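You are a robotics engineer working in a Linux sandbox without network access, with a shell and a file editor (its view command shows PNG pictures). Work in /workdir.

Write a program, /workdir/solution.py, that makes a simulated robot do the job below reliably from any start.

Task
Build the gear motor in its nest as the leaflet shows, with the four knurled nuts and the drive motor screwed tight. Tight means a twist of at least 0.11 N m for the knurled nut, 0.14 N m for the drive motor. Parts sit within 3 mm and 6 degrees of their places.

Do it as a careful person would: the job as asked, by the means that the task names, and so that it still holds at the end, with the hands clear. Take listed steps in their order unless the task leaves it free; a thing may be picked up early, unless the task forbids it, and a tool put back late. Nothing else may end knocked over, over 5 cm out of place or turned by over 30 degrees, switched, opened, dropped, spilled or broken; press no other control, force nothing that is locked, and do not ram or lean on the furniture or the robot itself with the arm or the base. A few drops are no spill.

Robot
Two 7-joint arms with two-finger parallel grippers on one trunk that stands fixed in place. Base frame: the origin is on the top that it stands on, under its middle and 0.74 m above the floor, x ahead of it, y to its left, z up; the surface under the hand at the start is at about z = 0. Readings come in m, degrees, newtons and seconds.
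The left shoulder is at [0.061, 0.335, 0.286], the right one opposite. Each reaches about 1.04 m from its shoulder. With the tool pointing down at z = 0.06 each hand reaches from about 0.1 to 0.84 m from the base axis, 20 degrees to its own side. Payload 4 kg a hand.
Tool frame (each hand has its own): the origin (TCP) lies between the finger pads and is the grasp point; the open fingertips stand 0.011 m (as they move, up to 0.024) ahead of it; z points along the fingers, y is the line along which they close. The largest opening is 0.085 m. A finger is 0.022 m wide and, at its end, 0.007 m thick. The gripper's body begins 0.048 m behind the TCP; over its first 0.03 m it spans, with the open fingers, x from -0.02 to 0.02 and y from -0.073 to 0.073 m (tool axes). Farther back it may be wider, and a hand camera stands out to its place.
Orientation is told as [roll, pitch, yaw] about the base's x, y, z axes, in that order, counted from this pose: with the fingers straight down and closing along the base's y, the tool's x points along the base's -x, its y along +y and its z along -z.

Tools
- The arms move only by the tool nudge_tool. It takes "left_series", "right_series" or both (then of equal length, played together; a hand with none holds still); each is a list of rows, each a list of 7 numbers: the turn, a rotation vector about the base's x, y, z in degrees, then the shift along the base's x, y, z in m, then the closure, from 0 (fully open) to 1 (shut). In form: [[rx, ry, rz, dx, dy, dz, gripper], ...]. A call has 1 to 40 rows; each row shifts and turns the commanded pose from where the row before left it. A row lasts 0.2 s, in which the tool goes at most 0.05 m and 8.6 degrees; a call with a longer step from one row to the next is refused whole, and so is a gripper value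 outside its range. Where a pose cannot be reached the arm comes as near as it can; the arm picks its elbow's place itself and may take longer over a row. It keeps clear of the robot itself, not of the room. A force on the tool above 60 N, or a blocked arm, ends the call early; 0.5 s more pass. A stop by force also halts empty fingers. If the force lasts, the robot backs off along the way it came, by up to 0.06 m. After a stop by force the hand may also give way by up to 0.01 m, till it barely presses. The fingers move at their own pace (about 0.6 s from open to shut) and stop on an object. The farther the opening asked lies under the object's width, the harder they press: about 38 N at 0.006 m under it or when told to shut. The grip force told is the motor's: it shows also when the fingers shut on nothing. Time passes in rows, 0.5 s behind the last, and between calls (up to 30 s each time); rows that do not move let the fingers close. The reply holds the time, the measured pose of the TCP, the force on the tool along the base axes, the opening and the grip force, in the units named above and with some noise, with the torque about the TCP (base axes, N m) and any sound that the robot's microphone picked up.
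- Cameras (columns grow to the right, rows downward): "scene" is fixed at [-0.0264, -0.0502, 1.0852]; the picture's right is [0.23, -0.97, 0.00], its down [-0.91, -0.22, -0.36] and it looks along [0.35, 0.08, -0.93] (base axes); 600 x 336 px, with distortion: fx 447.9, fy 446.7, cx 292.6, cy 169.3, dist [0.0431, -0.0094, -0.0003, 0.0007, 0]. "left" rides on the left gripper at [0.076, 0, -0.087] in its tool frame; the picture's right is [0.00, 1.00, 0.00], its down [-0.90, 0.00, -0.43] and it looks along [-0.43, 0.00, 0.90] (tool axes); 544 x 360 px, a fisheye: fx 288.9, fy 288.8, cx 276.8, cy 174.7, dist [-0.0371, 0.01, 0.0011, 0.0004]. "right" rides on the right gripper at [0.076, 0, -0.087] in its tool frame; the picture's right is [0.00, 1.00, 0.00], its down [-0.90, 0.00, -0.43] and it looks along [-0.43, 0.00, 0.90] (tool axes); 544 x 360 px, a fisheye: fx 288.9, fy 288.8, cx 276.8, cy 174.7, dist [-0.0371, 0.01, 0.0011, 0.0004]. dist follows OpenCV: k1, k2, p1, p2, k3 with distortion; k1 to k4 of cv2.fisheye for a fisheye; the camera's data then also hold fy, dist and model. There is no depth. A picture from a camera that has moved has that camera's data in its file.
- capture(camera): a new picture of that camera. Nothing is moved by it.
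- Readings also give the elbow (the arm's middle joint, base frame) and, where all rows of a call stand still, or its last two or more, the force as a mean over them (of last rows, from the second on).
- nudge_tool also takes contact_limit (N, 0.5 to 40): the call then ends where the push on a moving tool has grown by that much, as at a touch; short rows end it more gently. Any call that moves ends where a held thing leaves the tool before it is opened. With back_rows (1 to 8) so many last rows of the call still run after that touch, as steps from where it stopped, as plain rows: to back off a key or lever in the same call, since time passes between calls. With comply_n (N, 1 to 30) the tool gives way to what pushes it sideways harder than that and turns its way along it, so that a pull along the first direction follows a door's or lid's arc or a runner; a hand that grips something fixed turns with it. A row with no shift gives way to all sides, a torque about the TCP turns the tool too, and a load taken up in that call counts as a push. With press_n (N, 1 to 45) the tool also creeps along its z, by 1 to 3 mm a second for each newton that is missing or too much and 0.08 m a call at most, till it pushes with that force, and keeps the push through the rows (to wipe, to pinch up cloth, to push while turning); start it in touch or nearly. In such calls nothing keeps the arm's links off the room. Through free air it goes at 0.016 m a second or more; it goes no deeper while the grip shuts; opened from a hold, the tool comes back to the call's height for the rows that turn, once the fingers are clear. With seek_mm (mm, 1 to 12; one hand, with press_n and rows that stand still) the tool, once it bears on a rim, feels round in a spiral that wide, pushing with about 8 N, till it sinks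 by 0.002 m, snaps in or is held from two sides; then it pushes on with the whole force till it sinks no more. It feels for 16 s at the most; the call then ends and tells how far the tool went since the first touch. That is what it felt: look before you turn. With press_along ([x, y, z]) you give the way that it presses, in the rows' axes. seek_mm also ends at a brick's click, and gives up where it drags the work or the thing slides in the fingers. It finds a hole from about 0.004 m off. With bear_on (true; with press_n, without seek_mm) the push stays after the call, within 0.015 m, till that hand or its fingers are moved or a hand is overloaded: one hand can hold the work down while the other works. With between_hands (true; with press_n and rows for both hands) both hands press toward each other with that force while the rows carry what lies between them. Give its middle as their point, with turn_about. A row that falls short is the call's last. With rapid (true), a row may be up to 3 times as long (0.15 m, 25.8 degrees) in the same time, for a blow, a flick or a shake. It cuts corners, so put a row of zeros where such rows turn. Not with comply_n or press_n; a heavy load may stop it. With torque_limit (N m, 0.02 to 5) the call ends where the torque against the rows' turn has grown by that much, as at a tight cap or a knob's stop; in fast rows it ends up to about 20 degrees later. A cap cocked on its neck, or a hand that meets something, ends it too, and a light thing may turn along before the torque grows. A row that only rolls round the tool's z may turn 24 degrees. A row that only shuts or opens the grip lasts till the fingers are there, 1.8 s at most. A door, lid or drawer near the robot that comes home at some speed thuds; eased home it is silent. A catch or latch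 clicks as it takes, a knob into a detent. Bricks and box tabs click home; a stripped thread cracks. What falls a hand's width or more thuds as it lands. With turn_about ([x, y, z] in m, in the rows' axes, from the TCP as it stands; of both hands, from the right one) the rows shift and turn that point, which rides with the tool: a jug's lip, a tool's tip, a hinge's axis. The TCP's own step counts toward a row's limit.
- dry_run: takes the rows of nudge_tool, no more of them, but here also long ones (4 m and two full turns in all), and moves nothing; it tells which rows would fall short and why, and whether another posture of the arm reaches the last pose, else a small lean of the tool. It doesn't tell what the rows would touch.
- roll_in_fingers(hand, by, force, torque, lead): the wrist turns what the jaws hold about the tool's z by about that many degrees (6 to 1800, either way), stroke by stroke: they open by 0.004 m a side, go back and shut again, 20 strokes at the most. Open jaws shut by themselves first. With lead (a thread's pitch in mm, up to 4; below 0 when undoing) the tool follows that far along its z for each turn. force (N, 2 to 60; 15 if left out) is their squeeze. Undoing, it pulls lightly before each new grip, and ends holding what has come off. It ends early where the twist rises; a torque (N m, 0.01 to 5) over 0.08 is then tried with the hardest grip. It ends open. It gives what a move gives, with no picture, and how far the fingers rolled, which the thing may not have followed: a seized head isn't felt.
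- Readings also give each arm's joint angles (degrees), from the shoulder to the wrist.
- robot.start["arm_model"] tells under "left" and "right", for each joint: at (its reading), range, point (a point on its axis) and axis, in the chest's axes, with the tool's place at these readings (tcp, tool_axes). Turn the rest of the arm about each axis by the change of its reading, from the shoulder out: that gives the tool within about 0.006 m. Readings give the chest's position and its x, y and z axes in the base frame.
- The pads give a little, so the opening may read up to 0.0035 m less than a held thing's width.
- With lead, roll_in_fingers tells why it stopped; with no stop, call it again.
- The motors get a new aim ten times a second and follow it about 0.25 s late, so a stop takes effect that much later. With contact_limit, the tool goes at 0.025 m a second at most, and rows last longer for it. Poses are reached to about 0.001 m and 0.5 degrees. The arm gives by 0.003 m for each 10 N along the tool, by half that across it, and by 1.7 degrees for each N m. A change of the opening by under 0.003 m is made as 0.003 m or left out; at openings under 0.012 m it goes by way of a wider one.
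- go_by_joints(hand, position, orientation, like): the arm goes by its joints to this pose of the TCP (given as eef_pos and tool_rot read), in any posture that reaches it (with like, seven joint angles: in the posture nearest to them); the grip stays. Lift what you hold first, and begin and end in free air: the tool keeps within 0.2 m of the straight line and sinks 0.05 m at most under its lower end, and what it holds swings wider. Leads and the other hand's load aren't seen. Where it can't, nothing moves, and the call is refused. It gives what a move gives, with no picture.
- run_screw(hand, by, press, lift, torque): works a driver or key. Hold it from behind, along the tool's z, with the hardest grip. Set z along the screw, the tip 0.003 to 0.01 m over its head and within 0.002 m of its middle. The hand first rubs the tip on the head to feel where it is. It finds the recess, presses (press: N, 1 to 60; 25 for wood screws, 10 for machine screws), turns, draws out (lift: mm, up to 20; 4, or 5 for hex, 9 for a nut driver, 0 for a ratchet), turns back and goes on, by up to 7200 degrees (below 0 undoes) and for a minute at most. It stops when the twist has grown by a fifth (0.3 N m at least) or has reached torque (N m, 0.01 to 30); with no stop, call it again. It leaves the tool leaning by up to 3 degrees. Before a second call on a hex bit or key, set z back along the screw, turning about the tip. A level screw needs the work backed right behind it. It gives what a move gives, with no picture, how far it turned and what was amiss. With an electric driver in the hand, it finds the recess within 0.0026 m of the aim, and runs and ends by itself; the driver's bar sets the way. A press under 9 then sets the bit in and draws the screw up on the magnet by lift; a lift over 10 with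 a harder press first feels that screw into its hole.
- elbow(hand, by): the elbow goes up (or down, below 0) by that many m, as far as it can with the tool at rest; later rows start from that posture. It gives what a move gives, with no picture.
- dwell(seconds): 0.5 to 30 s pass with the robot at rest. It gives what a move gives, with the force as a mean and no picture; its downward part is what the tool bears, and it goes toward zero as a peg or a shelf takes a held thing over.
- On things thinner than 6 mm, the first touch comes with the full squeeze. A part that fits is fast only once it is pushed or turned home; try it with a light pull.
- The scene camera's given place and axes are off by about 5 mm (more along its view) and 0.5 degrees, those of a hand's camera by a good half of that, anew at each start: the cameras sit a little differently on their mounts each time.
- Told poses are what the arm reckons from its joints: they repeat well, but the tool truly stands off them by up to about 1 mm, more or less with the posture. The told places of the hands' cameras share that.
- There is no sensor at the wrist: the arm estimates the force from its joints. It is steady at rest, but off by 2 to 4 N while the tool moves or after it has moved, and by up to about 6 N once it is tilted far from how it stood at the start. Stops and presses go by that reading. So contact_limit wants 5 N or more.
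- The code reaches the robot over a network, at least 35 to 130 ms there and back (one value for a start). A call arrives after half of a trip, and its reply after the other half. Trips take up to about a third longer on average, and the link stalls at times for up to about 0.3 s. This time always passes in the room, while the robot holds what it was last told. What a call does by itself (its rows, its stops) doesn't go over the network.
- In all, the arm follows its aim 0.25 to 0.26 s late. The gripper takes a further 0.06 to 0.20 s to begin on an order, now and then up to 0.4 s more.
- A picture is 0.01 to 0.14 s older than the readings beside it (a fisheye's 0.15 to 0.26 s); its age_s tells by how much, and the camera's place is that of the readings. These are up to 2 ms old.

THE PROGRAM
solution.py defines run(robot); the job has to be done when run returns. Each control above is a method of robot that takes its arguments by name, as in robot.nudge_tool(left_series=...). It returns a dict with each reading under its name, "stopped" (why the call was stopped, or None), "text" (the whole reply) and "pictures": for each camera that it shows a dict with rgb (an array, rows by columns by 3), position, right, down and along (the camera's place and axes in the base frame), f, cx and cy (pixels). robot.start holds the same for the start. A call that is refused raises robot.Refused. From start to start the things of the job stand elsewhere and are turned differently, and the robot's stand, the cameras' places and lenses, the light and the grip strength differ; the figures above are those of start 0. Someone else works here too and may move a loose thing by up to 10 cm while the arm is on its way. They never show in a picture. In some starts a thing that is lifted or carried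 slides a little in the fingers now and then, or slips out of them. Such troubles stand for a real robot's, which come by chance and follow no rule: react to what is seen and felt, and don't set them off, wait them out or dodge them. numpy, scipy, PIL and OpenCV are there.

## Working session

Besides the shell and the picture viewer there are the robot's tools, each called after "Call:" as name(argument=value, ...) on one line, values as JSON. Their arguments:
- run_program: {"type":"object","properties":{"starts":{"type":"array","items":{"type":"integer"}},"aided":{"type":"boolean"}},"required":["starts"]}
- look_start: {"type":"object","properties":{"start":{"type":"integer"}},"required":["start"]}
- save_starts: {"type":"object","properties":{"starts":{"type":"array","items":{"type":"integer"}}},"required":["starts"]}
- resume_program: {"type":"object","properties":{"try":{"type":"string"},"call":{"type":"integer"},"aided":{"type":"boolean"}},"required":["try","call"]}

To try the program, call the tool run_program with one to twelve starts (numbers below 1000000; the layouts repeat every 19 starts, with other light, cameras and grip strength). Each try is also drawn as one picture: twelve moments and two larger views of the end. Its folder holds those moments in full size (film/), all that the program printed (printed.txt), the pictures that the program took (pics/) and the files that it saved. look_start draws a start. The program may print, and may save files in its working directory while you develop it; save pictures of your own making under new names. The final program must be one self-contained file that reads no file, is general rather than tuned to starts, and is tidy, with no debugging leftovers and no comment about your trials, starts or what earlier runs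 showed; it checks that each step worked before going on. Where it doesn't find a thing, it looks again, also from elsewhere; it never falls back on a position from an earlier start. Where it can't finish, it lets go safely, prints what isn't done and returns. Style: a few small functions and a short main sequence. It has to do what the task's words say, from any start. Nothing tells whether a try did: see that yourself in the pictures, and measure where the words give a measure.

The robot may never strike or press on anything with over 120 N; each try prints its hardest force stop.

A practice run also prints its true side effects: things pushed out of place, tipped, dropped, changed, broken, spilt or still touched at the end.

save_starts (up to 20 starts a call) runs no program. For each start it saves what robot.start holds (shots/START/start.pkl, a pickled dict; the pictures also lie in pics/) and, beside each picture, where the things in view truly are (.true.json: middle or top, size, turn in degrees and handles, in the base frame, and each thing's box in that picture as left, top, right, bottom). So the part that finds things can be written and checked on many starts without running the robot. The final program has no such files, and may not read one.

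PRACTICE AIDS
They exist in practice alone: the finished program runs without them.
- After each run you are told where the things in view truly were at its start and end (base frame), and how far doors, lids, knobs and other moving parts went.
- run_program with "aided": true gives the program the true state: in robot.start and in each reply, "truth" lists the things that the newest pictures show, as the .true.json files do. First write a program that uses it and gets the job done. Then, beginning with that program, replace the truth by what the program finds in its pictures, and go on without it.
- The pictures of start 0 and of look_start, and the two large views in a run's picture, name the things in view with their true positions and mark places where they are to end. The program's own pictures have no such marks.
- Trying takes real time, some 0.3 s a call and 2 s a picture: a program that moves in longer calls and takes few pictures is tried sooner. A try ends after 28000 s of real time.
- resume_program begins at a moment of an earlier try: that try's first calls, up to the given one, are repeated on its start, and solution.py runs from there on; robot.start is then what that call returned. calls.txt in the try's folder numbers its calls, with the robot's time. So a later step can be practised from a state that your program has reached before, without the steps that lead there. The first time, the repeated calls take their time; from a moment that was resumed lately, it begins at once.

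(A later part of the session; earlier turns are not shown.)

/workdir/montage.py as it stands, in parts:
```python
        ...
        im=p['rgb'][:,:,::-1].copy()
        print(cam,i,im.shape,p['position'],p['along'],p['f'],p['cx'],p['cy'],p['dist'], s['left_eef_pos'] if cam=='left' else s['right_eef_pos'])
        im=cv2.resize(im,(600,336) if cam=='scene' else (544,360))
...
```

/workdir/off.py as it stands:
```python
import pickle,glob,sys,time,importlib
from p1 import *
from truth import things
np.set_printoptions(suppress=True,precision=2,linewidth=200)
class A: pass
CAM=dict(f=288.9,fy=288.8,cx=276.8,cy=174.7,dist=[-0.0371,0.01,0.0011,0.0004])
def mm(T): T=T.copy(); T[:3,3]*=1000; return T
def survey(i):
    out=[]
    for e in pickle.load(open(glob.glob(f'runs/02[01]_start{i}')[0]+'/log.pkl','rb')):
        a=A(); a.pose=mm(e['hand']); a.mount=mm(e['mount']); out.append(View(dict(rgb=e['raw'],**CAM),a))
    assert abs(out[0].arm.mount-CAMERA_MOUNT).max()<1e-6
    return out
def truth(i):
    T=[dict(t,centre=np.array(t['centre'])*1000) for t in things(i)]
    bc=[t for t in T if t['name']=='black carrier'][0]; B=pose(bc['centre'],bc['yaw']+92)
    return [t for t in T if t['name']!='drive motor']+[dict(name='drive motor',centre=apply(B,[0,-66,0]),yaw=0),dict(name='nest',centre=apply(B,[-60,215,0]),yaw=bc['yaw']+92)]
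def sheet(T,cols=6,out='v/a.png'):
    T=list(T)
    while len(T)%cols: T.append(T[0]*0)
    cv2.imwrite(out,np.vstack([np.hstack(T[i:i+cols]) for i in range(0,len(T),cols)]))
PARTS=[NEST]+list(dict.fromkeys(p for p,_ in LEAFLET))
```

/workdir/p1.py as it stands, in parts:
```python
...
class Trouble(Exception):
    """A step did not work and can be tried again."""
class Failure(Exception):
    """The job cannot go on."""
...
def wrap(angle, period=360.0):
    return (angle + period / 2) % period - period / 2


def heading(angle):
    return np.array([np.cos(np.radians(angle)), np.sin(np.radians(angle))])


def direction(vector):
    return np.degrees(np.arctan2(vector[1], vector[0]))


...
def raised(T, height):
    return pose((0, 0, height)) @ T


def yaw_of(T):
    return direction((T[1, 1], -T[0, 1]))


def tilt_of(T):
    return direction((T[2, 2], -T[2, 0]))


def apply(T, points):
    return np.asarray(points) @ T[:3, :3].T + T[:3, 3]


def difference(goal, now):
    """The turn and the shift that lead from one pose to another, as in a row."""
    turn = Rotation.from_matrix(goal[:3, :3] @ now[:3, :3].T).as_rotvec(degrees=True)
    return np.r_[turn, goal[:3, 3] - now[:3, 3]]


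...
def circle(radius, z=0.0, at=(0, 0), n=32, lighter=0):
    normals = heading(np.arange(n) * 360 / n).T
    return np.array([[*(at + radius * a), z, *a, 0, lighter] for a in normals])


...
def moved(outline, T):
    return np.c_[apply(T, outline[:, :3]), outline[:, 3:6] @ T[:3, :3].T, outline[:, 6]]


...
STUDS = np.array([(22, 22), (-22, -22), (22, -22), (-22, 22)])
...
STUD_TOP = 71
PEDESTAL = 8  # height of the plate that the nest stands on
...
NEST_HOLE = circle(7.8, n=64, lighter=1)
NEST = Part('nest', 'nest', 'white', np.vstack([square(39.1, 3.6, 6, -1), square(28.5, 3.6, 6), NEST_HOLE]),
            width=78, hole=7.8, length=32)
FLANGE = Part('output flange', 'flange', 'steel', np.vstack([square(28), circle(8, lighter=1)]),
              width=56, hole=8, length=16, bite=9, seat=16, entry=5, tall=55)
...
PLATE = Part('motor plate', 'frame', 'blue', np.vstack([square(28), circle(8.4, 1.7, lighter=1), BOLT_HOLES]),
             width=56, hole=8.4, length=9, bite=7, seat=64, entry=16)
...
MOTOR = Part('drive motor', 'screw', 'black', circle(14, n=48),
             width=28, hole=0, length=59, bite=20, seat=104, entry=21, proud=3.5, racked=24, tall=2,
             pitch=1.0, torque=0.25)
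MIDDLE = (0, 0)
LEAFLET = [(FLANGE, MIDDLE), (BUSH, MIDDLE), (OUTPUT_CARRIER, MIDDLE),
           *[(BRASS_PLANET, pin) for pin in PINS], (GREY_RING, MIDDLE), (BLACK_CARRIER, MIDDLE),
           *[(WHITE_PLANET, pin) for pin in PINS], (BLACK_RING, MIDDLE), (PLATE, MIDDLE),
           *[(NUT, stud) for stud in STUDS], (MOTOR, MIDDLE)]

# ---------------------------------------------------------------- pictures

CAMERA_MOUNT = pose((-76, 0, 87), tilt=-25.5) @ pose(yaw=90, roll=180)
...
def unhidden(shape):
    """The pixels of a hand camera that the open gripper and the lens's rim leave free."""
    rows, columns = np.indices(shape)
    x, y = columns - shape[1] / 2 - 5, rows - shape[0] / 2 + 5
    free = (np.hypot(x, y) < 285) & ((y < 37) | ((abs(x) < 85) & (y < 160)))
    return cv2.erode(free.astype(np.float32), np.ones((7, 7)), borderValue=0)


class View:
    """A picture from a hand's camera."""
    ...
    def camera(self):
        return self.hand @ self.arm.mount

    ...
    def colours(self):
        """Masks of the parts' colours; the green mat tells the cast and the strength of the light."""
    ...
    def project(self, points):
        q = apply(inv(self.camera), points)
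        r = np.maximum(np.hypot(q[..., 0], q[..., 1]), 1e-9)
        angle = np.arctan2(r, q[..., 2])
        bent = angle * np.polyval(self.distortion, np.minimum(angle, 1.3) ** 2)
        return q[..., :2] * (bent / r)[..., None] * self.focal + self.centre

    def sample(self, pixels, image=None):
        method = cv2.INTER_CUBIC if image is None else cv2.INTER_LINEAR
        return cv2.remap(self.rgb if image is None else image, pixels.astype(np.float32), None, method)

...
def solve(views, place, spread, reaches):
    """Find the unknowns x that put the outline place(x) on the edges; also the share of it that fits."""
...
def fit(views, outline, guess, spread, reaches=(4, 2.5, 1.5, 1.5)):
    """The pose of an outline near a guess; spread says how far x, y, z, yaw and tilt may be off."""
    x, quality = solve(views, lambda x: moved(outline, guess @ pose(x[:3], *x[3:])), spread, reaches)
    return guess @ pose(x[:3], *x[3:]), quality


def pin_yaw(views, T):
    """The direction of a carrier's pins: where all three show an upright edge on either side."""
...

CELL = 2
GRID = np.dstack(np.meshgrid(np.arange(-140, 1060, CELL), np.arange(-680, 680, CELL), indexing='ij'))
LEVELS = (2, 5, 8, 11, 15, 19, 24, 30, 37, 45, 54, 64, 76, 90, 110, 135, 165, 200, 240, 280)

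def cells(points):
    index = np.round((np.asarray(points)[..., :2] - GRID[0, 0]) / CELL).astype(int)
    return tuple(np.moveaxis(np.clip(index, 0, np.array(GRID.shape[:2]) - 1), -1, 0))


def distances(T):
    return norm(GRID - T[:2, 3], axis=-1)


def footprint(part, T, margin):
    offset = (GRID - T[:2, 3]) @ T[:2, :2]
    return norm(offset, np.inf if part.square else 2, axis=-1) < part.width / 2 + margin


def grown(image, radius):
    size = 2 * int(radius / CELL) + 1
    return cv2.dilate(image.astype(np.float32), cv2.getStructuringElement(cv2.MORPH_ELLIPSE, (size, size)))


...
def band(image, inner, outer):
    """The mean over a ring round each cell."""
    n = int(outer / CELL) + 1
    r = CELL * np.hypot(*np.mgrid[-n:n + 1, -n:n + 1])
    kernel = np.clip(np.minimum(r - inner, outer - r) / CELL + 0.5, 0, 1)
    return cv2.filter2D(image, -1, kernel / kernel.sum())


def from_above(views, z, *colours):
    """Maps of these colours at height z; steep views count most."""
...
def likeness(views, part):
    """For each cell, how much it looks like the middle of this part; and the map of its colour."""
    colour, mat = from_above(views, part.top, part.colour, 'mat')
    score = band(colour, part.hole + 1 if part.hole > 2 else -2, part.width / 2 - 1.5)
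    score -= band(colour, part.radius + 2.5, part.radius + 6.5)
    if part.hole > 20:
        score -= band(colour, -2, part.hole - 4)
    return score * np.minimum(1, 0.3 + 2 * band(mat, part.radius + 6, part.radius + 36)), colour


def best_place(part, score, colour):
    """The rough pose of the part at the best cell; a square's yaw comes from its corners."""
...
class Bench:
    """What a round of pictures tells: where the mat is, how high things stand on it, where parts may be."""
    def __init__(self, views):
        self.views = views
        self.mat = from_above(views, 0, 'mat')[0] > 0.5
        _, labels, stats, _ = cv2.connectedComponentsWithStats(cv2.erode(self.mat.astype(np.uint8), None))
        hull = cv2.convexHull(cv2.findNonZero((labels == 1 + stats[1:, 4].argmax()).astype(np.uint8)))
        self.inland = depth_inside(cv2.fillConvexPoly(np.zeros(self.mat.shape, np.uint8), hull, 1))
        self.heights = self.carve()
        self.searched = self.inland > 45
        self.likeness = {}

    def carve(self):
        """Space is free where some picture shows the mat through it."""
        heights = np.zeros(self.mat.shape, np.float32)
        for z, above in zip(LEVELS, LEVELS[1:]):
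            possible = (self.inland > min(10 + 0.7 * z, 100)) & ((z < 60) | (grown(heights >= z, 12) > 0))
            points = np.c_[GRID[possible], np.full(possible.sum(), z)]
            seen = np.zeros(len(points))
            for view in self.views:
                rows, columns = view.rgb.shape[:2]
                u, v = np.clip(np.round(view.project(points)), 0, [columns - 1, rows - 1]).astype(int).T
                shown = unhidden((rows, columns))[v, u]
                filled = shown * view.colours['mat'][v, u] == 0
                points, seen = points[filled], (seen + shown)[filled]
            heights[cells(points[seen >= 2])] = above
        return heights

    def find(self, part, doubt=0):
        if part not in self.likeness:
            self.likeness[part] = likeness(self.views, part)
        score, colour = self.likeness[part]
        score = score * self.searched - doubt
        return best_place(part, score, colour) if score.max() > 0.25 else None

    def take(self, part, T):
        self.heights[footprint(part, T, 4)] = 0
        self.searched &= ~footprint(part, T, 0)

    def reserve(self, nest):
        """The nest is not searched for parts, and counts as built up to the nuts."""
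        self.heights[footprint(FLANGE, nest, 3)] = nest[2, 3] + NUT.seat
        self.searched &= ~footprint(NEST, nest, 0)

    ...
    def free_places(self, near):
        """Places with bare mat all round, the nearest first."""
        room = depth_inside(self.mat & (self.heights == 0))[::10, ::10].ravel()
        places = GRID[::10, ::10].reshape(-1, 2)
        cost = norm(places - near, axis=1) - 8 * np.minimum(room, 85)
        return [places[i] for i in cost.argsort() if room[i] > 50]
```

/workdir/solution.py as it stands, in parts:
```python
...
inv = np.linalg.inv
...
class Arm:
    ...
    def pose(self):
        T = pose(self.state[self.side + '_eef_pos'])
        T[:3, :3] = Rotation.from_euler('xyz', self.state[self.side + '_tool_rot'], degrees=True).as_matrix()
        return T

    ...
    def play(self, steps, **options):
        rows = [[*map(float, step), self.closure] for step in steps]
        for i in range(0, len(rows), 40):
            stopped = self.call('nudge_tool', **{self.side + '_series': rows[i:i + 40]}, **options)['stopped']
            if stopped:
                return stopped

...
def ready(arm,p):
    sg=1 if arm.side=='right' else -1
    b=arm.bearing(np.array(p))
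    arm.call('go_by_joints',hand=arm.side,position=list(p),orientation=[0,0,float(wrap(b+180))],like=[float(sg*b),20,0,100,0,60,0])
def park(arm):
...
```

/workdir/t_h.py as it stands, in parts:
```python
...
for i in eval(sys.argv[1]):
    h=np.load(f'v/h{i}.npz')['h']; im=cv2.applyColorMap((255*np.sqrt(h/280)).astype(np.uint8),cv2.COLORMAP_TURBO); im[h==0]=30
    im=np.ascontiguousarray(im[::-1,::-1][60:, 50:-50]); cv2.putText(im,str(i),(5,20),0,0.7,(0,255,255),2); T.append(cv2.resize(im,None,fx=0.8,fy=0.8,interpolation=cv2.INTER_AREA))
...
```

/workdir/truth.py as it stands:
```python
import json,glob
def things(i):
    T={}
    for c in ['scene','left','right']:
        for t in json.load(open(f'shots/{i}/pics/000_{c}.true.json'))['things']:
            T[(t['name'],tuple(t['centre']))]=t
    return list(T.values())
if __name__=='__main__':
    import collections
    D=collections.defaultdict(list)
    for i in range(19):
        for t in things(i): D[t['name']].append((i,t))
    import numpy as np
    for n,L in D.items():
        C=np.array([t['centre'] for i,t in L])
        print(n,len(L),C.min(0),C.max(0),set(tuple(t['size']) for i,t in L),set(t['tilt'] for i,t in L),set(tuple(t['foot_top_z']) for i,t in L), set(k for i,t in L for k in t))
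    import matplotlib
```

View /workdir/v/a.png

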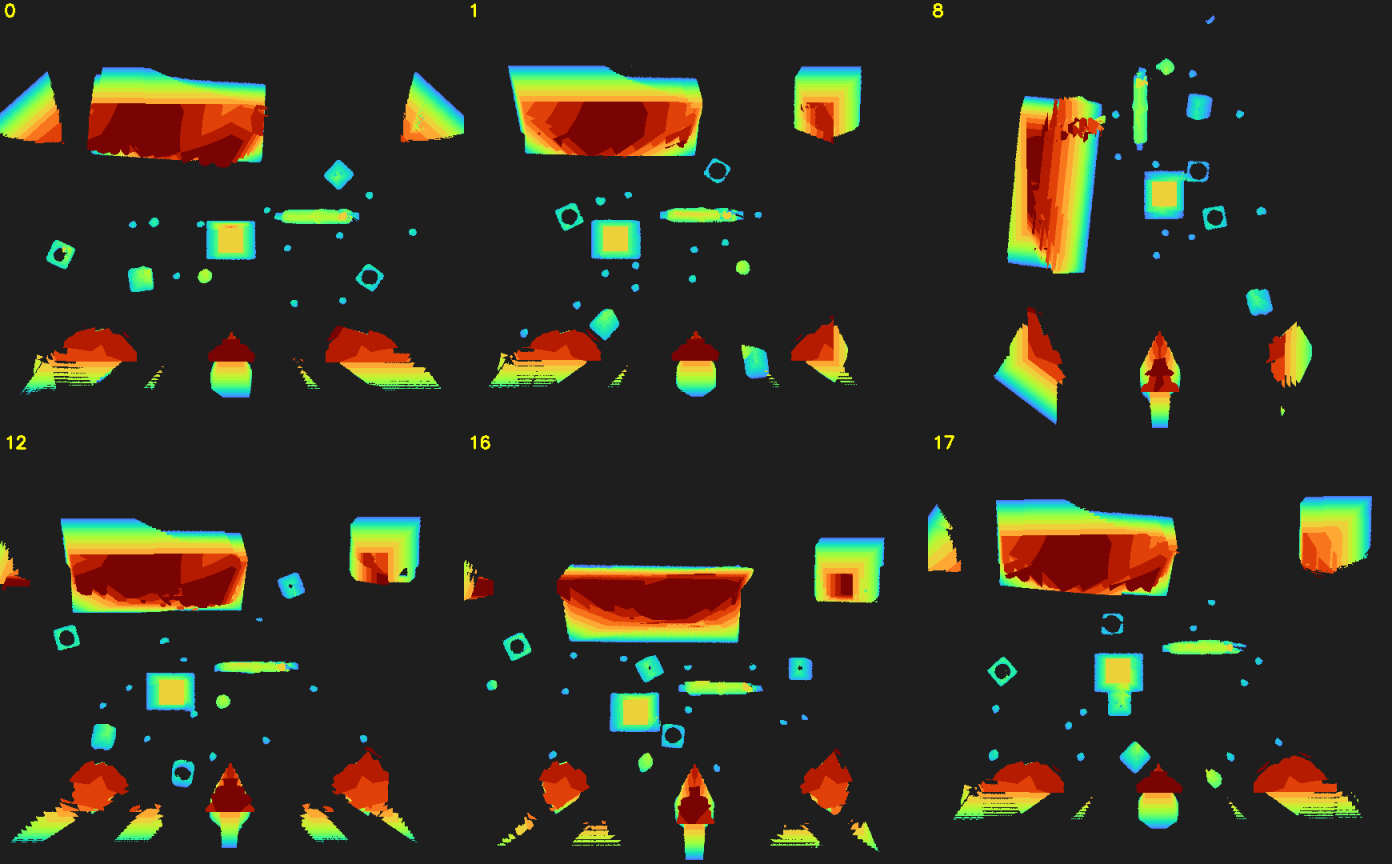

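```bash
cd /workdir; python - <<'E'
s=open('p1.py').read()
s=s.replace("""        heights = np.zeros(self.mat.shape, np.float32)
        for z, above in zip(LEVELS, LEVELS[1:]):
            possible = (self.inland > min(10 + 0.7 * z, 100)) & ((z < 60) | (grown(heights >= z, 12) > 0))
""","""        heights = np.zeros(self.mat.shape, np.float32)
        off_robot = np.min([norm(GRID - column, axis=-1) for column in COLUMNS], 0)
        for z, above in zip(LEVELS, LEVELS[1:]):
            supported = grown(heights >= z, 16) > 0 if z > LEVELS[0] else True
            possible = supported & (self.inland > min(10 + 0.7 * z, 100)) & (off_robot > (150 if z > 50 else 0))
""")
s=s.replace("""CELL = 2
""","""CELL = 2
COLUMNS = np.array([(60, 330), (60, -330), (0, 0)])  # where the two arms and the mast stand on the bench
""")
s=s.replace("""    if part.hole > 20:
        score -= band(colour, -2, part.hole - 4)
""","""    if part.hole > 2:
        score -= band(colour, -2, 0.7 * part.hole) * (1 if part.hole > 20 else 0.4)
""")
s=s.replace("self.searched = self.inland > 45","self.searched = (self.inland > 45) & (self.heights < 120)")
open('p1.py','w').write(s)
E
cat > p2.py <<'E'


# ---------------------------------------------------------------- the arms

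UPPER_ARM, FOREARM, HAND, SHOULDER_HEIGHT = 420.8, 314.3, 310.0, 286.0
OPEN = 85
HIGH = 330
HAND_BALLS = np.array([(0, 0, 10, 25), (0, 50, 60, 25), (0, -50, 60, 25), (-78, 0, 92, 30),
                       *[(0, 0, z, 47) for z in (105, 150, 200, 255, HAND)]])


def tip_length(width):
    """How far the fingertips stand ahead of the grasp point."""
    return np.sqrt(57.5 ** 2 - (width / 2 - 5.7) ** 2) - 33.5


@lru_cache
def hand_points(opening):
    """Points on the undersides of the fingers, links, palm and camera."""
    y, z = opening / 2, -tip_length(opening)
    faces = [(-11, 11, y, y + 8, z), (-8, 8, y + 8, y + 13, z + 6), (-11, 11, y, y + 13, z + 20),
             (-20, 20, 0, y + 26, z + 38), (-20, 20, 0, 73, 48), (-42, 42, 0, 42, 72), (-100, -42, 0, 25, 72),
             (-47, 47, 0, 47, 150)]
    return np.array([(a, side * b, height) for x0, x1, y0, y1, height in faces for side in (1, -1)
                     for a in np.linspace(x0, x1, int((x1 - x0) / 5) + 2)
                     for b in np.linspace(y0, y1, int((y1 - y0) / 5) + 2)])


def rod(start, end, radius):
    return np.linspace((*start, radius), (*end, radius), int(norm(np.subtract(end, start)) / 30) + 2)


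def gap(balls, others):
    return (cdist(balls[:, :3], others[:, :3]) - balls[:, 3:] - others[:, 3]).min()


STAND = np.vstack([rod((*COLUMNS[0], 0), (*COLUMNS[0], SHOULDER_HEIGHT), 48),
                   rod((*COLUMNS[1], 0), (*COLUMNS[1], SHOULDER_HEIGHT), 48),
                   rod((*COLUMNS[2], 0), (*COLUMNS[2], 40), 52), rod((*COLUMNS[2], 0), (*COLUMNS[2], 900), 30)])


class Arm:
    def __init__(self, robot, side, readings):
        self.robot, self.side, self.readings = robot, side, readings
        self.inward = -1 if side == 'left' else 1
        self.shoulder = np.array([*COLUMNS[int(side == 'right')], SHOULDER_HEIGHT])
        self.rest = self.posed(300, -20 * self.inward, 420)
        self.mount = CAMERA_MOUNT
        self.nest = None
        self.closure = 0.0

    @property
    def pose(self):
        roll, pitch, yaw = self.readings[self.side + '_tool_rot']
        return pose(1000 * np.array(self.readings[self.side + '_eef_pos']), yaw, pitch, roll)

    @property
    def width(self):
        return 1000 * self.readings[self.side + '_width']

    def polar(self, T):
        """The wrist's radius and bearing from the shoulder, and the hand's height, twist and tilt."""
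        wrist = apply(T, (0, 0, HAND)) - self.shoulder
        bearing = direction(wrist)
        return np.array([norm(wrist[:2]), bearing, T[2, 3], wrap(yaw_of(T) - bearing - 180), tilt_of(T)])

    def posed(self, radius, bearing, z, twist=0, tilt=0):
        T = pose((0, 0, z), bearing + 180 + twist, tilt)
        T[:2, 3] = self.shoulder[:2] + radius * heading(bearing) - HAND * T[:2, 2]
        return T

    def twist(self, T):
        return self.polar(T)[3]

    def above(self, point, twist):
        return pose(point, direction(point[:2] - self.shoulder[:2]) + 180 + twist)

    def links(self, T):
        """Balls that fill the upper arm, the forearm and the hand, with the elbow up."""
        wrist = apply(T, (0, 0, HAND))
        span = norm(wrist - self.shoulder)
        along = (wrist - self.shoulder) / span
        up = np.array([0, 0, 1]) - along[2] * along
        ahead = (span ** 2 + UPPER_ARM ** 2 - FOREARM ** 2) / (2 * span)
        elbow = self.shoulder + ahead * along + np.sqrt(max(UPPER_ARM ** 2 - ahead ** 2, 0)) * up / norm(up)
        return rod(self.shoulder, elbow, 48), rod(elbow, wrist, 45), np.c_[apply(T, HAND_BALLS[:, :3]), HAND_BALLS[:, 3]]

    def margin(self, T, other):
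        """How far the arm stays from the ends of its reach, from itself and from the other arm at rest."""
        span = norm(apply(T, (0, 0, HAND)) - self.shoulder)
        if not 250 < span < 715 or abs(self.twist(T)) > 140:
            return -100
        upper, fore, hand = self.links(T)
        return min(span - 240, 725 - span, gap(hand, upper), gap(np.vstack([fore, hand]), np.vstack([STAND, other.resting])))

    @cached_property
    def resting(self):
        return np.vstack(self.links(self.rest))

    def call(self, control, **arguments):
        reply = getattr(self.robot, control)(**arguments)
        self.readings.update(reply)
        return reply

    def rows(self, steps):
        return {self.side + '_series': [[*map(float, s[:3]), *map(float, s[3:] / 1000), self.closure]
                                        for s in np.array(steps)]}

    def play(self, steps, **options):
        """Run these steps; says whether they were stopped."""
        return any(self.call('nudge_tool', **self.rows(steps[i:i + 40]), **options)['stopped']
                   for i in range(0, len(steps), 40))

    def reaches(self, goals):
        steps = [difference(b, a) for a, b in zip([self.pose, *goals], goals)]
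        return 'fall short' not in self.robot.dry_run(**self.rows(steps))['text']

    def go(self, *goals):
        steps = []
        for a, b in zip([self.pose, *goals], goals):
            d = difference(b, a)
            n = int(max(norm(d[:3]) / 8.4, norm(d[3:]) / 45)) + 1
            steps += [d / n] * n
        stopped = self.play(steps)
        miss = difference(goals[-1], self.pose)
        if stopped or norm(miss[:3]) > 4 or norm(miss[3:]) > 10:
            raise Trouble(f'the {self.side} hand did not get where it was sent')

    def rise(self, z):
        if self.pose[2, 3] < z - 3:
            self.go(raised(self.pose, z - self.pose[2, 3]))

    def settle(self, goal, within=0.25):
        """Bring the hand finely to a pose; each correction rides on a small hop that frees the joints."""
        for _ in range(10):
            d = difference(goal, self.pose)
            turned = abs(d[:3]).max() > 0.32
            if norm(d[3:5]) < within and abs(d[5]) < 0.6 and not turned:
                return
            if norm(d[:3]) > 6 or norm(d[3:]) > 12:
                raise Trouble(f'the {self.side} hand is held up')
            hop = np.array([0, 0, 1.2 * turned, 0, 0, 2.5])
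            d[:3] *= turned
            self.play([d * (0.9 if norm(d[3:]) > 1.2 else 0.5) + hop, -hop])

    def lower(self, z, force=6, step=2.5):
        """Go straight down to height z or till something is in the way; gives the height that is left."""
        left = self.pose[2, 3] - z
        for _ in range(6):
            n = int(abs(left) / step) + 1
            stopped = self.play([(0, 0, 0, 0, 0, -left / n)] * n, contact_limit=force)
            before, left = left, self.pose[2, 3] - z
            if not stopped or left < 0.5 or before - left < 0.5:
                break
        return left

    def open_to(self, width):
        closure = float(np.clip(1 - width / OPEN, 0, 1))
        if closure != self.closure:
            self.closure = closure
            self.play([np.zeros(6)])

    def route(self, goal, z, other):
        """Poses that swing the hand round the shoulder at height z, twisting where there is most room."""
        start, end = self.polar(self.pose), self.polar(goal)
        start[2], end[2] = max(start[2], z), max(end[2], z)
        change = end - start
        n = int(max(abs(change) / (35, 3.5, 35, 7.5, 5))) + 1
        routes = [[self.posed(*(start + change * (s, s, s, s ** lag, s))) for s in np.linspace(0, 1, n + 1)]
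                  for lag in (1, 0.3, 3)]
        return max(routes, key=lambda route: min(20, *(self.margin(T, other) for T in route)))

    def unwind(self, T):
        """Go by the joints to a pose, in the plain posture with the elbow up."""
        self.call('go_by_joints', hand=self.side, position=(T[:3, 3] / 1000).tolist(),
                  orientation=[0, 0, float(yaw_of(T))], like=[float(self.inward * self.polar(T)[1]), 20, 0, 100, 0, 60, 0])

    def look(self):
        self.call('dwell', seconds=0.5)
        return View(self.robot.capture(camera=self.side)['pictures'][self.side], self)


# ---------------------------------------------------------------- the job

# Wrist radius, inward bearing and tilt of the views of the bench; the far ones only where it goes on.
NEAR_VIEWS = [(240, -30, 0), (220, 15, 0), (240, 65, 0), (420, 55, 0), (420, 25, 0), (420, -10, 0),
              (320, -5, 25), (350, 30, 25)]
FAR_VIEWS = [(560, 35, 25), (600, 20, 12), (560, 5, 25)]
# Tilt of the hand and shift along its x. Only the first holds a part as it has to go in.
LEANS = [(0, 0), (0, 5), (0, -5), (15, -4), (-15, 4), (25, -4), (-25, 4), (35, -4), (-35, 4)]
OVERLOOK = pose((40, 0, 140))
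PECKS = [np.zeros(2), *[r * heading(a) for r in (0.7, 1.4) for a in (0, 180, 60, 240, 120, 300)]]
TRIES = 6

# held: the part's pose in the hand; width: what the fingers span; direct: fit to go into the nest so.
Grip = namedtuple('Grip', 'arm part held width direct')


def holds(part):
    """The yaws on the part at which the hand can take it: yaw, width, height of the fingertips, direct."""
    step = 90 if part.square else 30 if part.kind == 'carrier' else 15
    ways = [(yaw, part.width, -part.bite, True) for yaw in range(0, 360, step)]
    if part.kind == 'flange':
        ways += [(yaw, 66, part.tall - 14, False) for yaw in range(45, 360, 90)]
    return ways


def stud_room(hand, width, nest):
    """How far the fingers stay from the studs that stand beside them."""
    studs = abs(apply(inv(hand) @ nest, np.c_[STUDS, np.zeros(4)])[:, :2])
    studs = studs[norm(studs, axis=1) > 6]
    return min(norm(np.maximum(studs - (x, width / 2 + y), 0), axis=1).min() for x, y in ((11, 11), (8, 16))) - 2


class Job:
    def __init__(self, robot):
        readings = dict(robot.start)
        self.arms = [Arm(robot, side, readings) for side in ('left', 'right')]
        self.busy = None    # the arm that is not at rest
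        self.grip = None    # what it holds
        self.bench = None
        self.nest = None
        self.body = pose()  # the studs and the carrier on top, relative to the nest
        self.carrier = pose()

    def other(self, arm):
        return self.arms[arm is self.arms[0]]

    # ---- moving about

    def use(self, arm):
        if self.busy not in (None, arm):
            self.travel(self.busy, self.busy.rest)
        self.busy = arm

    def route(self, arm, goal):
        """A way to the goal on which the hand and its load pass over everything."""
        points = hand_points(round(arm.width))[::3]
        if self.grip:
            part = self.grip.part
            points = np.vstack([points, apply(self.grip.held, circle(part.radius, -part.length)[:, :3])])
        z = 310
        if self.bench:
            low = [raised(T, -T[2, 3]) for T in arm.route(goal, 0, self.other(arm))]
            z = min(max(self.bench.lift(np.array([apply(T, points) for T in low])), 100 - points[:, 2].min()), HIGH)
        return arm.route(goal, z, self.other(arm))

    def travel(self, arm, goal):
        self.use(arm)
        arm.go(*self.route(arm, goal), goal)

    def look_from(self, arm, T):
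        arm.open_to(OPEN)
        self.travel(arm, T)
        return arm.look()

    def go_to_rest(self, arm):
        """Rise, and take the resting pose in the plain posture, whatever posture the arm has got into."""
        height = HIGH + 20 - arm.pose[2, 3]
        if height > 0:
            arm.play([(0, 0, 0, 0, 0, height / 10)] * 10)
        arm.unwind(arm.rest)
        if self.busy is arm:
            self.busy = None

    # ---- getting to know the bench

    def survey(self):
        self.bench, views = None, []
        for arm in self.arms:
            for radius, bearing, tilt in NEAR_VIEWS + FAR_VIEWS:
                T = arm.posed(radius, bearing * arm.inward, 310, 0, tilt)
                if (radius, bearing, tilt) in NEAR_VIEWS or self.mat_beyond(views, T):
                    views.append(self.look_from(arm, T))
        self.map(views)

    def mat_beyond(self, views, T):
        return band(from_above(views, 0, 'mat')[0], -2, 40)[cells(apply(T, (-200, 0, 0)))] > 0.6

    def map(self, views):
        self.bench = Bench(views)
        if self.nest is not None:
            self.bench.reserve(self.nest)

    def prepare(self):
        """Find the nest, and let each hand learn from it how its camera sits."""
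        for arm in self.arms:
            self.go_to_rest(arm)
        for _ in range(3):
            self.survey()
            nest, motor = self.bench.find(NEST), self.bench.find(MOTOR)
            if nest is None or motor is None:
                continue
            back = direction((motor - nest)[:2, 3]) + 90  # the rack stands to the right of the nest
            nest = pose(nest[:3, 3], back + wrap(yaw_of(nest) - back, 90))
            if all(self.calibrate(arm, nest) for arm in self.arms[::-1]):
                self.nest = self.arms[0].nest
                return self.map(self.bench.views)
        raise Failure('the nest was not found')

    def calibrate(self, arm, nest):
        views = [self.look_from(arm, arm.above((*nest[:2, 3], z), twist) @ pose((ahead, 0, 0)))
                 for twist, z, ahead in ((0, 180, 0), (-45, 95, 0), (-90, 180, 70), (-130, 95, 0),
                                         (45, 95, 0), (90, 180, 70), (130, 95, 0), (130, 180, 0))]
        floor = self.touch(arm, arm.above(nest[:3, 3], 0), 20)
        arm.nest = raised(nest, floor - nest[2, 3])
        for outline, reaches in ((NEST_HOLE, (12, 8, 4)), (NEST.outline, (4, 2, 1.5, 1.5))):
            mount, guess = arm.mount, arm.nest

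            def place(x):
                arm.mount = pose(x[:3]) @ mount @ pose((0, 0, 0), *x[3:6])
                arm.nest = guess @ pose((x[6], x[7], 0), x[8])
                return moved(outline, arm.nest)
            x, quality = solve(views, place, (3, 3, 3, 0.4, 0.4, 0.4, 5, 5, 3), reaches)
            place(x)
        if quality < 0.5:
            arm.mount = CAMERA_MOUNT
        return quality >= 0.5

    def touch(self, arm, T, opening=0):
        """The height of the surface near T, felt with the fingertips."""
        arm.open_to(opening)
        self.travel(arm, raised(T, tip_length(opening) + 60))
        arm.settle(raised(T, tip_length(opening) + 60), 0.6)
        arm.lower(T[2, 3] + tip_length(opening) + 14, 10, 5)
        arm.lower(T[2, 3] + tip_length(opening) - 5, 5, 2)
        z = arm.pose[2, 3] - tip_length(arm.width)
        arm.rise(T[2, 3] + 100)
        return z

    # ---- taking a part

    def grips(self, part, T):
        """The ways to take the part at T, the best first."""
        room, found = self.bench.room(part, T), []
        for yaw, width, tips, direct in holds(part):
            for tilt, shift in LEANS[:1] if part.racked else LEANS:
                z = max(tips, 1.5 + 11 * abs(np.sin(np.radians(tilt))) - part.length)
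                hand = T @ pose(yaw=yaw) @ pose((shift, 0, z), 0, tilt) @ pose((0, 0, tip_length(width)))
                straight = direct and tilt == shift == 0
                if part.kind == 'flange' and direct and not straight:
                    continue
                merit = room(apply(hand, hand_points(width + 8))) + 5 * straight - 0.05 * abs(tilt)
                for arm in self.arms:
                    margin = min(arm.margin(G, self.other(arm)) for G in (hand, hand @ OVERLOOK))
                    held = inv(hand) @ T @ pose(yaw=0 if part.square or part.kind == 'carrier' else yaw)
                    if margin > 5:
                        cost = 0.15 * max(45 - margin, 0) + 0.004 * abs(arm.twist(hand)) + 0.3 * (arm is not self.busy)
                        found.append((merit - cost, Grip(arm, part, held, width, straight), hand))
        return [way[1:] for way in sorted(found, key=lambda way: -way[0])]

    def plan(self, part, T, place):
        tried = 0
        for grip, hand in self.grips(part, T):
            if grip.direct and self.seating(grip, place) is None:
                continue
            self.use(grip.arm)
            overlook = hand @ OVERLOOK
            if grip.arm.reaches([*self.route(grip.arm, overlook)[::2], overlook, raised(hand, 50), hand]):
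                return grip, hand
            tried += 1
            if tried == 12:
                break
        raise Trouble('no hand reaches it')

    def sight(self, grip, hand, T):
        """Look at the part from far and from near; gives its pose, and whether that is exact."""
        arm, part = grip.arm, grip.part
        far = self.look_from(arm, hand @ OVERLOOK)
        score, colour = likeness([far], part)
        score = score * self.bench.searched - distances(T) / 600
        seen = best_place(part, score, colour)
        if score.max() < 0.25:
            raise Trouble('it is not where it was seen')
        seen = pose(seen[:3, 3], yaw_of(T) + part.square * wrap(yaw_of(seen) - yaw_of(T), 90))
        if norm((seen - T)[:2, 3]) > 15:
            return seen, False
        seen, _ = fit([far], part.outline, seen, (3, 3, 0, 3 * part.square, 0))
        hover = seen @ inv(T) @ hand
        lift = self.bench.lift(apply(hover, hand_points(OPEN)))
        near = self.look_from(arm, raised(hover, max(seen[2, 3] + max(45, part.tall + 24) - hover[2, 3], min(lift, 120))))
        ray = (far.camera - seen)[:3, 3]
        guesses = [pose(ray * step / ray[2]) @ seen for step in (0, PEDESTAL)[:1 if part.square or part.racked else 2]]
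        seen, quality = max((fit([far, near], part.outline, guess, (3, 3, 2, 3 * part.square, 0)) for guess in guesses),
                            key=lambda result: result[1])
        support = min((0, PEDESTAL)[:len(guesses)], key=lambda z: abs(seen[2, 3] - part.top - z))
        if quality < 0.35 or abs(seen[2, 3] - part.top - support) > 3:
            raise Trouble('what lies there does not look like it')
        seen[2, 3] = part.top + support + arm.nest[2, 3] - NEST.top
        if part.kind == 'carrier':
            seen = pose(seen[:3, 3], yaw_of(T) + wrap(pin_yaw([far, near], seen) - yaw_of(T), 120))
        return seen, norm((seen - T)[:2, 3]) < 6 and abs(wrap(yaw_of(seen) - yaw_of(T))) < 7

    def pick(self, part, T, place):
        for _ in range(4):
            grip, hand = self.plan(part, T, place)
            on_part = inv(T) @ hand
            T, exact = self.sight(grip, hand, T)
            if exact:
                break
        else:
            raise Trouble('it could not be made out')
        arm, hand = grip.arm, T @ on_part
        arm.open_to(grip.width + 8)
        arm.go(raised(hand, arm.pose[2, 3] - hand[2, 3]))
        if arm.lower(hand[2, 3] + part.bite + 3, 10, 5) > 2:
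            raise Trouble('something is in the way of the hand')
        arm.settle(raised(hand, part.bite + 3), 0.5)
        if arm.lower(hand[2, 3], 8, 3) > 1.5:
            raise Trouble('something is in the way of the fingers')
        arm.settle(hand, 0.4)
        held = inv(arm.pose) @ hand @ grip.held
        arm.open_to(grip.width - 7)
        self.grip = grip._replace(held=pose((held[0, 3], 0, held[2, 3])) @ pose(-grip.held[:3, 3]) @ grip.held)
        self.bench.take(part, T)
        self.check_grip()
        if part.racked:
            arm.go(*[raised(arm.pose, z) for z in range(5, 65, 5)])

    def check_grip(self):
        if not -3.5 < self.grip.arm.width - self.grip.width < 2:
            self.grip = None
            raise Trouble('it is not in the fingers')

    def sits_true(self):
        """Whether the part is seen where the fingers took it."""
        self.check_grip()
        arm, part, held = self.grip[:3]
        view = arm.look()
        x, y = abs(moved(part.outline, held)[:, :2]).T
        outline = part.outline[(y < 0.4 * part.width) | (x > 16)]
        seen, quality = fit([view], outline, view.hand @ held, (2, 1, 0, 2 * part.square, 0))
        return True

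    def let_go(self):
        arm = self.grip.arm
        arm.open_to(self.grip.width + 6)
        self.grip = None
        arm.play([(0, 0, 0, 0, 0, 20)] * 3)

    def set_down(self):
        """Stand the part upright on a free place where a hand can take it straight; gives that pose."""
        arm, part, held = self.grip[:3]
        for place in self.bench.free_places(self.nest[:2, 3]):
            if min(norm(place - a.shoulder[:2]) for a in self.arms) < 300 or norm(place) < 200:
                continue
            hands = [pose((*place, part.length), yaw) @ inv(held) for yaw in range(0, 360, 15)]
            hand = max(hands, key=lambda G: min(arm.margin(G, self.other(arm)), 60) - 0.1 * abs(arm.twist(G)))
            if arm.margin(hand, self.other(arm)) > 25 and self.bench.lift(apply(hand, hand_points(OPEN))) < 15:
                break
        else:
            raise Failure('there is no free place on the bench')
        self.travel(arm, raised(hand, 25))
        self.check_grip()
        arm.lower(hand[2, 3] - 3, 5, 2)
        self.let_go()
        self.bench.searched |= footprint(part, hand @ held, 20)
        return hand @ held

    # ---- putting it in

    def seat(self, arm, part, place):
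        frame = self.carrier if part.kind == 'planet' else self.body
        return arm.nest @ frame @ pose((*place, part.seat), 180 * (part.kind == 'carrier'))

    def seating(self, grip, place):
        """The hand's pose with the part home, turned so that the fingers pass between the studs."""
        arm, part = grip.arm, grip.part
        seat, studs = self.seat(arm, part, place), arm.nest @ self.body
        hands = [seat @ pose(yaw=yaw) @ inv(grip.held)
                 for yaw in range(0, 360, {'planet': 5, 'carrier': 120}.get(part.kind, 90))]
        ways = [(min(stud_room(hand, part.width, studs), 8) - 0.005 * abs(arm.twist(hand)), hand)
                for hand in hands if arm.margin(hand, self.other(arm)) > 5]
        room, hand = max(ways, key=lambda way: way[0], default=(0, None))
        return hand if room > 2 else None

    def insert(self, place):
        """Lower the part to its seat, trying a little to each side where it bears on a rim."""
        arm, part = self.grip[:2]
        hand = self.seating(self.grip, place)
        over = STUD_TOP + 9 + part.length - part.seat
        self.travel(arm, raised(hand, over))
        if not self.sits_true():
            return False
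        arm.settle(raised(hand, over), 0.6)
        height = part.entry + 2
        arm.lower(hand[2, 3] + height, 8, 5)
        beyond = 0 if part.kind == 'planet' else 1
        for offset in PECKS:
            arm.settle(pose((*offset, height)) @ hand)
            left = arm.lower(hand[2, 3] + part.proud - beyond, 7) - beyond
            self.check_grip()
            if left < (3 if part.kind == 'bush' else 1.3):
                return True
            height = part.proud + left + 2.5
            arm.play([(0, 0, 0, 0, 0, 2.5)])
        arm.rise(hand[2, 3] + over)
        return False

    def press_home(self, arm, part):
        """Push with the shut fingers, harder each time, till the part is home."""
        seat = self.seat(arm, part, MIDDLE)
        hand = min((seat @ pose((0, 0, tip_length(0)), yaw) for yaw in range(0, 360, 90)), key=lambda G: abs(arm.twist(G)))
        arm.open_to(0)
        self.travel(arm, raised(hand, 60))
        arm.settle(raised(hand, 60), 0.4)
        arm.lower(hand[2, 3] + 14, 10, 5)
        arm.lower(hand[2, 3] - 1)
        for force in (20, 32, 45):
            arm.play([np.zeros(6)] * 8, press_n=force)
            home = arm.pose[2, 3] - hand[2, 3] < 0.8
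            if home:
                break
        arm.play([(0, 0, 0, 0, 0, 20)] * 5)
        if not home:
            raise Failure(f'the {part.name} does not go home')

    def screw(self, arm, part, place):
        """Turn the part in till it is tight, and feel that it has come down to its seat."""
        turned, tight = 0, False
        while not tight and turned < 360 * (part.proud / part.pitch + 3):
            reply = arm.call('roll_in_fingers', hand=arm.side, by=720, lead=part.pitch, torque=part.torque)
            turned += max(reply['fingers rolled'], 90)
            tight = 'torque' in (reply['stopped'] or '')
        self.let_go()
        arm.rise(200)
        top = self.seat(arm, part, place)
        self.go_to_rest(arm)
        proud = self.touch(arm, arm.above(top[:3, 3], 0)) - top[2, 3] - part.tall
        if not tight or proud > 1:
            raise Failure(f'the {part.name} is not tight')

    def inspect(self, arm, part, place):
        """See that the part is in its place, and learn from it where the next ones go."""
        seat = self.seat(arm, part, place)
        guides = part.kind == 'carrier' or part in (FLANGE, PLATE)
        now = arm.twist(arm.pose)
        twists = (-120, -40, 40, 120)[::1 if now < 0 else -1] if guides else (now,)
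        views = [self.look_from(arm, arm.above((*seat[:2, 3], max(seat[2, 3] + 60, 128)), twist)) for twist in twists]
        seen, quality = fit(views, part.outline, seat, (1, 1, 1 if guides else 0, 2 * part.square, 0))
        relative = inv(arm.nest) @ seen
        if part.kind == 'carrier':
            self.carrier = pose((*relative[:2, 3], 0), pin_yaw(views, seen) - yaw_of(arm.nest))
        elif guides:
            self.body = pose((*relative[:2, 3], 0), yaw_of(relative))

    def put_in(self, part, place):
        """Fetch the part and bring it to its seat; gives the arm that holds it there."""
        T, doubt = None, 0
        for attempt in range(TRIES):
            try:
                if T is None:
                    T = self.bench.find(part, doubt)
                if T is None:
                    raise Trouble('it was not found')
                self.pick(part, T, place)
                if self.grip.direct and self.insert(place):
                    return self.grip.arm
                tilted = abs(tilt_of(self.busy.pose)) > 5
                T = self.set_down()
                if tilted:
                    self.go_to_rest(self.busy)
            except Trouble as trouble:
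                print(f'{part.name}: {trouble}; looking again')
                if T is not None:
                    doubt = doubt + 0.2 * (distances(T) < 15)
                self.stand_back()
                self.survey()
                T = None
        raise Failure(f'the {part.name} could not be put in')

    def add(self, part, place):
        arm = self.put_in(part, place)
        if part.pitch:
            return self.screw(arm, part, place)
        self.let_go()
        if part.kind == 'bush':
            self.press_home(arm, part)
        self.inspect(arm, part, place)

    def stand_back(self):
        """Put down what is held and take the hands clear."""
        if self.grip:
            self.set_down()
        if self.busy:
            self.go_to_rest(self.busy)


def run(robot):
    job, steps = Job(robot), list(LEAFLET)
    try:
        job.prepare()
        while steps:
            job.add(*steps[0])
            print('in place:', steps.pop(0)[0].name)
    except (Failure, Trouble, robot.Refused) as reason:
        print(f'Stopped: {reason}. Not done:', ', '.join(part.name for part, _ in steps))
    job.stand_back()
E
cat > t_plan.py <<'E'
from off import *
exec(open('p2.py').read())
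class R: start={}
for i in eval(sys.argv[1]):
    V=survey(i); J=Job(R); J.map(V); B=J.bench; N=B.find(NEST); M=B.find(MOTOR)
    back=direction((M-N)[:2,3])+90; N=pose(N[:3,3],back+wrap(yaw_of(N)-back,90)); J.nest=N; B.reserve(N)
    for a in J.arms: a.nest=N
    np.savez_compressed(f'v/h{i}.npz',h=B.heights); tr=truth(i); out=[]; t0=time.time()
    for part,place in LEAFLET:
        T=B.find(part)
        if T is None: out.append(part.name+' NONE'); continue
        near=min(tr,key=lambda t:norm(T[:2,3]-t['centre'][:2]))
        if near['name']!=part.name and norm(T[:2,3]-near['centre'][:2])<15: out.append(f'{part.name} WRONG {near["name"]}')
        G=[(g,h) for g,h in J.grips(part,T)[:60] if not g.direct or J.seating(g,place) is not None]
        if not G: out.append(f'{part.name} {T[:2,3]} NO GRIP'); B.take(part,T); continue
        g,h=G[0]; r=B.room(part,T)(apply(h,hand_points(g.width+8))); m=min(g.arm.margin(x,J.other(g.arm)) for x in (h,h@OVERLOOK)); J.busy=g.arm
        if r<6 or m<25 or not g.direct: out.append(f'{part.name[:12]}{T[:2,3].astype(int)} {g.arm.side[0]} tw{g.arm.twist(h):.0f} t{tilt_of(h):.0f}{"" if g.direct else "*"} r{r:.0f} m{m:.0f}')
        B.take(part,T)
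    print(i,'yaw %.0f'%yaw_of(N),'%.0fs'%(time.time()-t0),' | '.join(out),flush=True)
E
(timeout 560 python t_plan.py "range(0,10)" > v/o1.txt 2>&1 & timeout 560 python t_plan.py "range(10,19)" > v/o2.txt 2>&1; wait); cat v/o1.txt v/o2.txt
```

```text
0 yaw 0 11s output flang[240 226] r tw-20 t-0* r10 m78 | bronze bush WRONG brass planet gear | brass planet[ 610 -556] r tw-8 t-0 r-17 m128 | black carrie[ 396 -214] l tw-32 t-0 r4 m76 | white planet[ 348 -270] l tw55 t15* r10 m62 | black ring g[ 246 -346] l tw39 t-0 r10 m22
1 yaw -0 10s output flang[128 228] r tw-63 t-35* r10 m44 | brass planet[108 428] l tw-7 t-35* r2 m51 | brass planet[178 296] r tw-72 t-15* r10 m42 | black carrie[400 -16] l tw-44 t-0 r2 m210 | white planet[274 150] l tw-110 t-0 r2 m45 | motor plate[  28 -152] r tw43 t-35* r10 m23
2 yaw 0 10s bronze bush[234 400] l tw-21 t-25* r8 m70 | output carri[ 112 -156] l tw-6 t-0 r10 m20 | black carrie[ 398 -114] l tw-37 t-0 r2 m149 | white planet[506  62] r tw111 t-25* r2 m160
3 yaw -1 10s output flang[114 228] r tw90 t-0 r10 m6 | bronze bush[520 220] r tw120 t-25* r10 m75 | brass planet[284 248] r tw-84 t-0 r-2 m79 | brass planet[206 440] r tw52 t35* r10 m61 | black carrie[398 -14] l tw-44 t-0 r2 m209 | knurled nut[ 68 -84] r tw-13 t-0 r10 m11
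4 yaw -0 9s brass planet[214 408] l tw-15 t-25* r10 m62 | brass planet[ 70 252] l tw7 t-35* r10 m20 | white planet[ 450 -260] r tw5 t-0* r10 m165 | motor plate[436   4] r tw120 t-0 r-14 m169 | knurled nut[ 542 -168] r tw-115 t-15* r10 m213 | knurled nut[ 132 -282] r tw4 t-35* r8 m29
5 yaw -0 10s brass planet[196 374] r tw66 t25* r10 m51 | brass planet[344  70] r tw35 t-0 r-2 m173 | grey ring ge[ 86 154] r tw48 t-0* r8 m6 | white planet[374 -72] l tw-23 t-0 r-2 m183 | motor plate[124 -12] l tw87 t-0 r10 m8 | knurled nut[ 364 -308] r tw11 t-0 r-2 m69 | knurled nut[  52 -200] r tw-14 t-35* r10 m56 | drive motor[ 402 -278] r tw-69 t-0 r2 m123
6 yaw 0 9s output flang[158 300] l tw-8 t-35* r10 m40 | bronze bush[202 414] l tw-14 t-35* r8 m100 | brass planet[14 76] r tw-47 t-35* r-1 m11 | black ring g[ 170 -434] r tw34 t-35* r10 m25 | drive motor[ 352 -228] l tw-13 t-0 r2 m83
7 yaw 0 9s brass planet[314 172] r tw27 t-0 r2 m137 | white planet[ 244 -430] r tw-1 t-15* r10 m55 | white planet[  60 -226] r tw-11 t-35* r10 m42
8 yaw 90 9s output flang[ 186 -248] l tw93 t-0 r10 m18 | output carri[768 -20] r tw46 t35* r8 m92 | white planet[752 -84] r tw13 t25* r10 m124 | white planet[ 882 -128] r tw2 t35* r6 m66 | motor plate[672 -98] r tw-29 t-0 r-0 m69 | knurled nut[ 868 -220] r tw9 t25* r10 m45 | knurled nut[528   8] r tw-36 t-0* r10 m141 | knurled nut[650 108] r tw-134 t-25* r-1 m85 | drive motor [730.  50.] NO GRIP
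9 yaw 1 9s bronze bush[270 416] l tw-5 t-15* r10 m73 | brass planet[516 296] l tw-133 t-25* r10 m113 | grey ring ge[492 170] r tw140 t-15* r10 m98 | white planet[528  30] l tw-94 t-15* r10 m149 | knurled nut[ 190 -100] l tw73 t-0 r4 m52
10 yaw -1 10s output carri[384 -46] l tw-9 t-15* r6 m110 | brass planet[ 88 214] r tw-103 t-25* r10 m46 | black ring g[ 272 -402] r tw8 t-15* r10 m66 | knurled nut[ 358 -246] l tw69 t15* r10 m62
11 yaw 0 10s grey ring ge[156 208] r tw30 t-0 r10 m7 | knurled nut[ 104 -202] l tw-65 t-0 r10 m13
12 yaw 1 10s output flang[176 320] l tw15 t-35* r10 m47 | black carrie[352 -62] l tw-7 t-0 r-1 m173 | black ring g[ 86 122] r tw-84 t-15* r6 m48 | knurled nut[234  92] r tw-23 t-0 r-2 m96 | knurled nut[ 176 -332] r tw0 t-35* r4 m59
13 yaw 0 10s output flang[110 196] r tw70 t-0 r10 m17 | bronze bush WRONG brass planet gear | bronze bush[268 430] l tw3 t-15* r10 m77 | brass planet[404 -38] r tw-34 t-15* r6 m177 | brass planet[ 614 -540] r tw6 t-0 r-21 m130 | black carrie[ 400 -218] r tw72 t-0 r2 m130 | white planet[274  46] r tw89 t-0* r4 m138 | knurled nut[ 162 -386] r tw11 t-35* r8 m55
14 yaw 0 10s brass planet[206 424] l tw-2 t-25* r10 m72 | grey ring ge[492 132] r tw103 t-15* r10 m88 | white planet[ 352 -184] l tw52 t15* r10 m76 | motor plate[ 206 -208] l tw85 t-0 r2 m48 | knurled nut[  96 -216] r tw-16 t-35* r8 m47
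15 yaw 0 10s bronze bush[216 362] l tw2 t-25* r10 m58 | brass planet[264 346] r tw2 t-0 r10 m17 | grey ring ge[466  30] r tw56 t-25* r-3 m85 | motor plate[ 116 -224] r tw6 t-35* r10 m59
16 yaw -0 9s brass planet[130 358] r tw-84 t-35* r4 m16 | white planet[100 -52] r tw23 t-0 r10 m20 | knurled nut[352  20] r tw-5 t-0 r4 m181 | knurled nut[ 352 -142] r tw-39 t-15* r10 m169 | drive motor[ 300 -128] l tw-58 t-0 r4 m132
17 yaw 0 9s bronze bush[130 414] l tw-18 t-35* r8 m31 | output carri[  72 -138] l tw-71 t15* r10 m47 | brass planet[246 408] l tw5 t-15* r10 m47 | black carrie[ 400 -112] l tw-38 t-0 r4 m149 | white planet[ 164 -298] r tw-1 t-35* r10 m51 | black ring g[460 118] r tw-61 t25* r10 m97 | motor plate[126  62] r tw55 t-0 r2 m26
18 yaw -0 10s white planet[476 114] r tw95 t-15* r10 m101 | knurled nut[ 268 -406] r tw-18 t-15* r10 m61
```

```bash
cd /workdir; cat > t_g.py <<'E'
from off import *
T=[]
for i in (0,13,5,7,14):
    V=survey(i); tr=truth(i); row=[]
    for t in [t for t in tr if t['name']=='bronze bush']+[t for t in tr if t['name'].startswith('brass')][:3]:
        P=t['centre']*[1,1,2]; v=max(V,key=lambda v:((v.camera[:3,3]-P)[2]/norm(v.camera[:3,3]-P))*v.sample(v.project(P)[None,None],unhidden((360,544)))[0,0])
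        u=v.project(P); c=lambda im:cv2.resize(cv2.getRectSubPix(im,(30,30),tuple(u)),(120,120),interpolation=cv2.INTER_CUBIC)
        row+=[np.clip(c(v.rgb)[...,::-1]*1.3,0,255).astype(np.uint8),np.dstack([np.clip(c(v.colours[k])*255,0,255) for k in ('steel','gold','red')]).astype(np.uint8)]
    T+=row+[row[0]*0]*(8-len(row))
sheet(T,8)
E
python t_g.py
```

```text
(no output)
```

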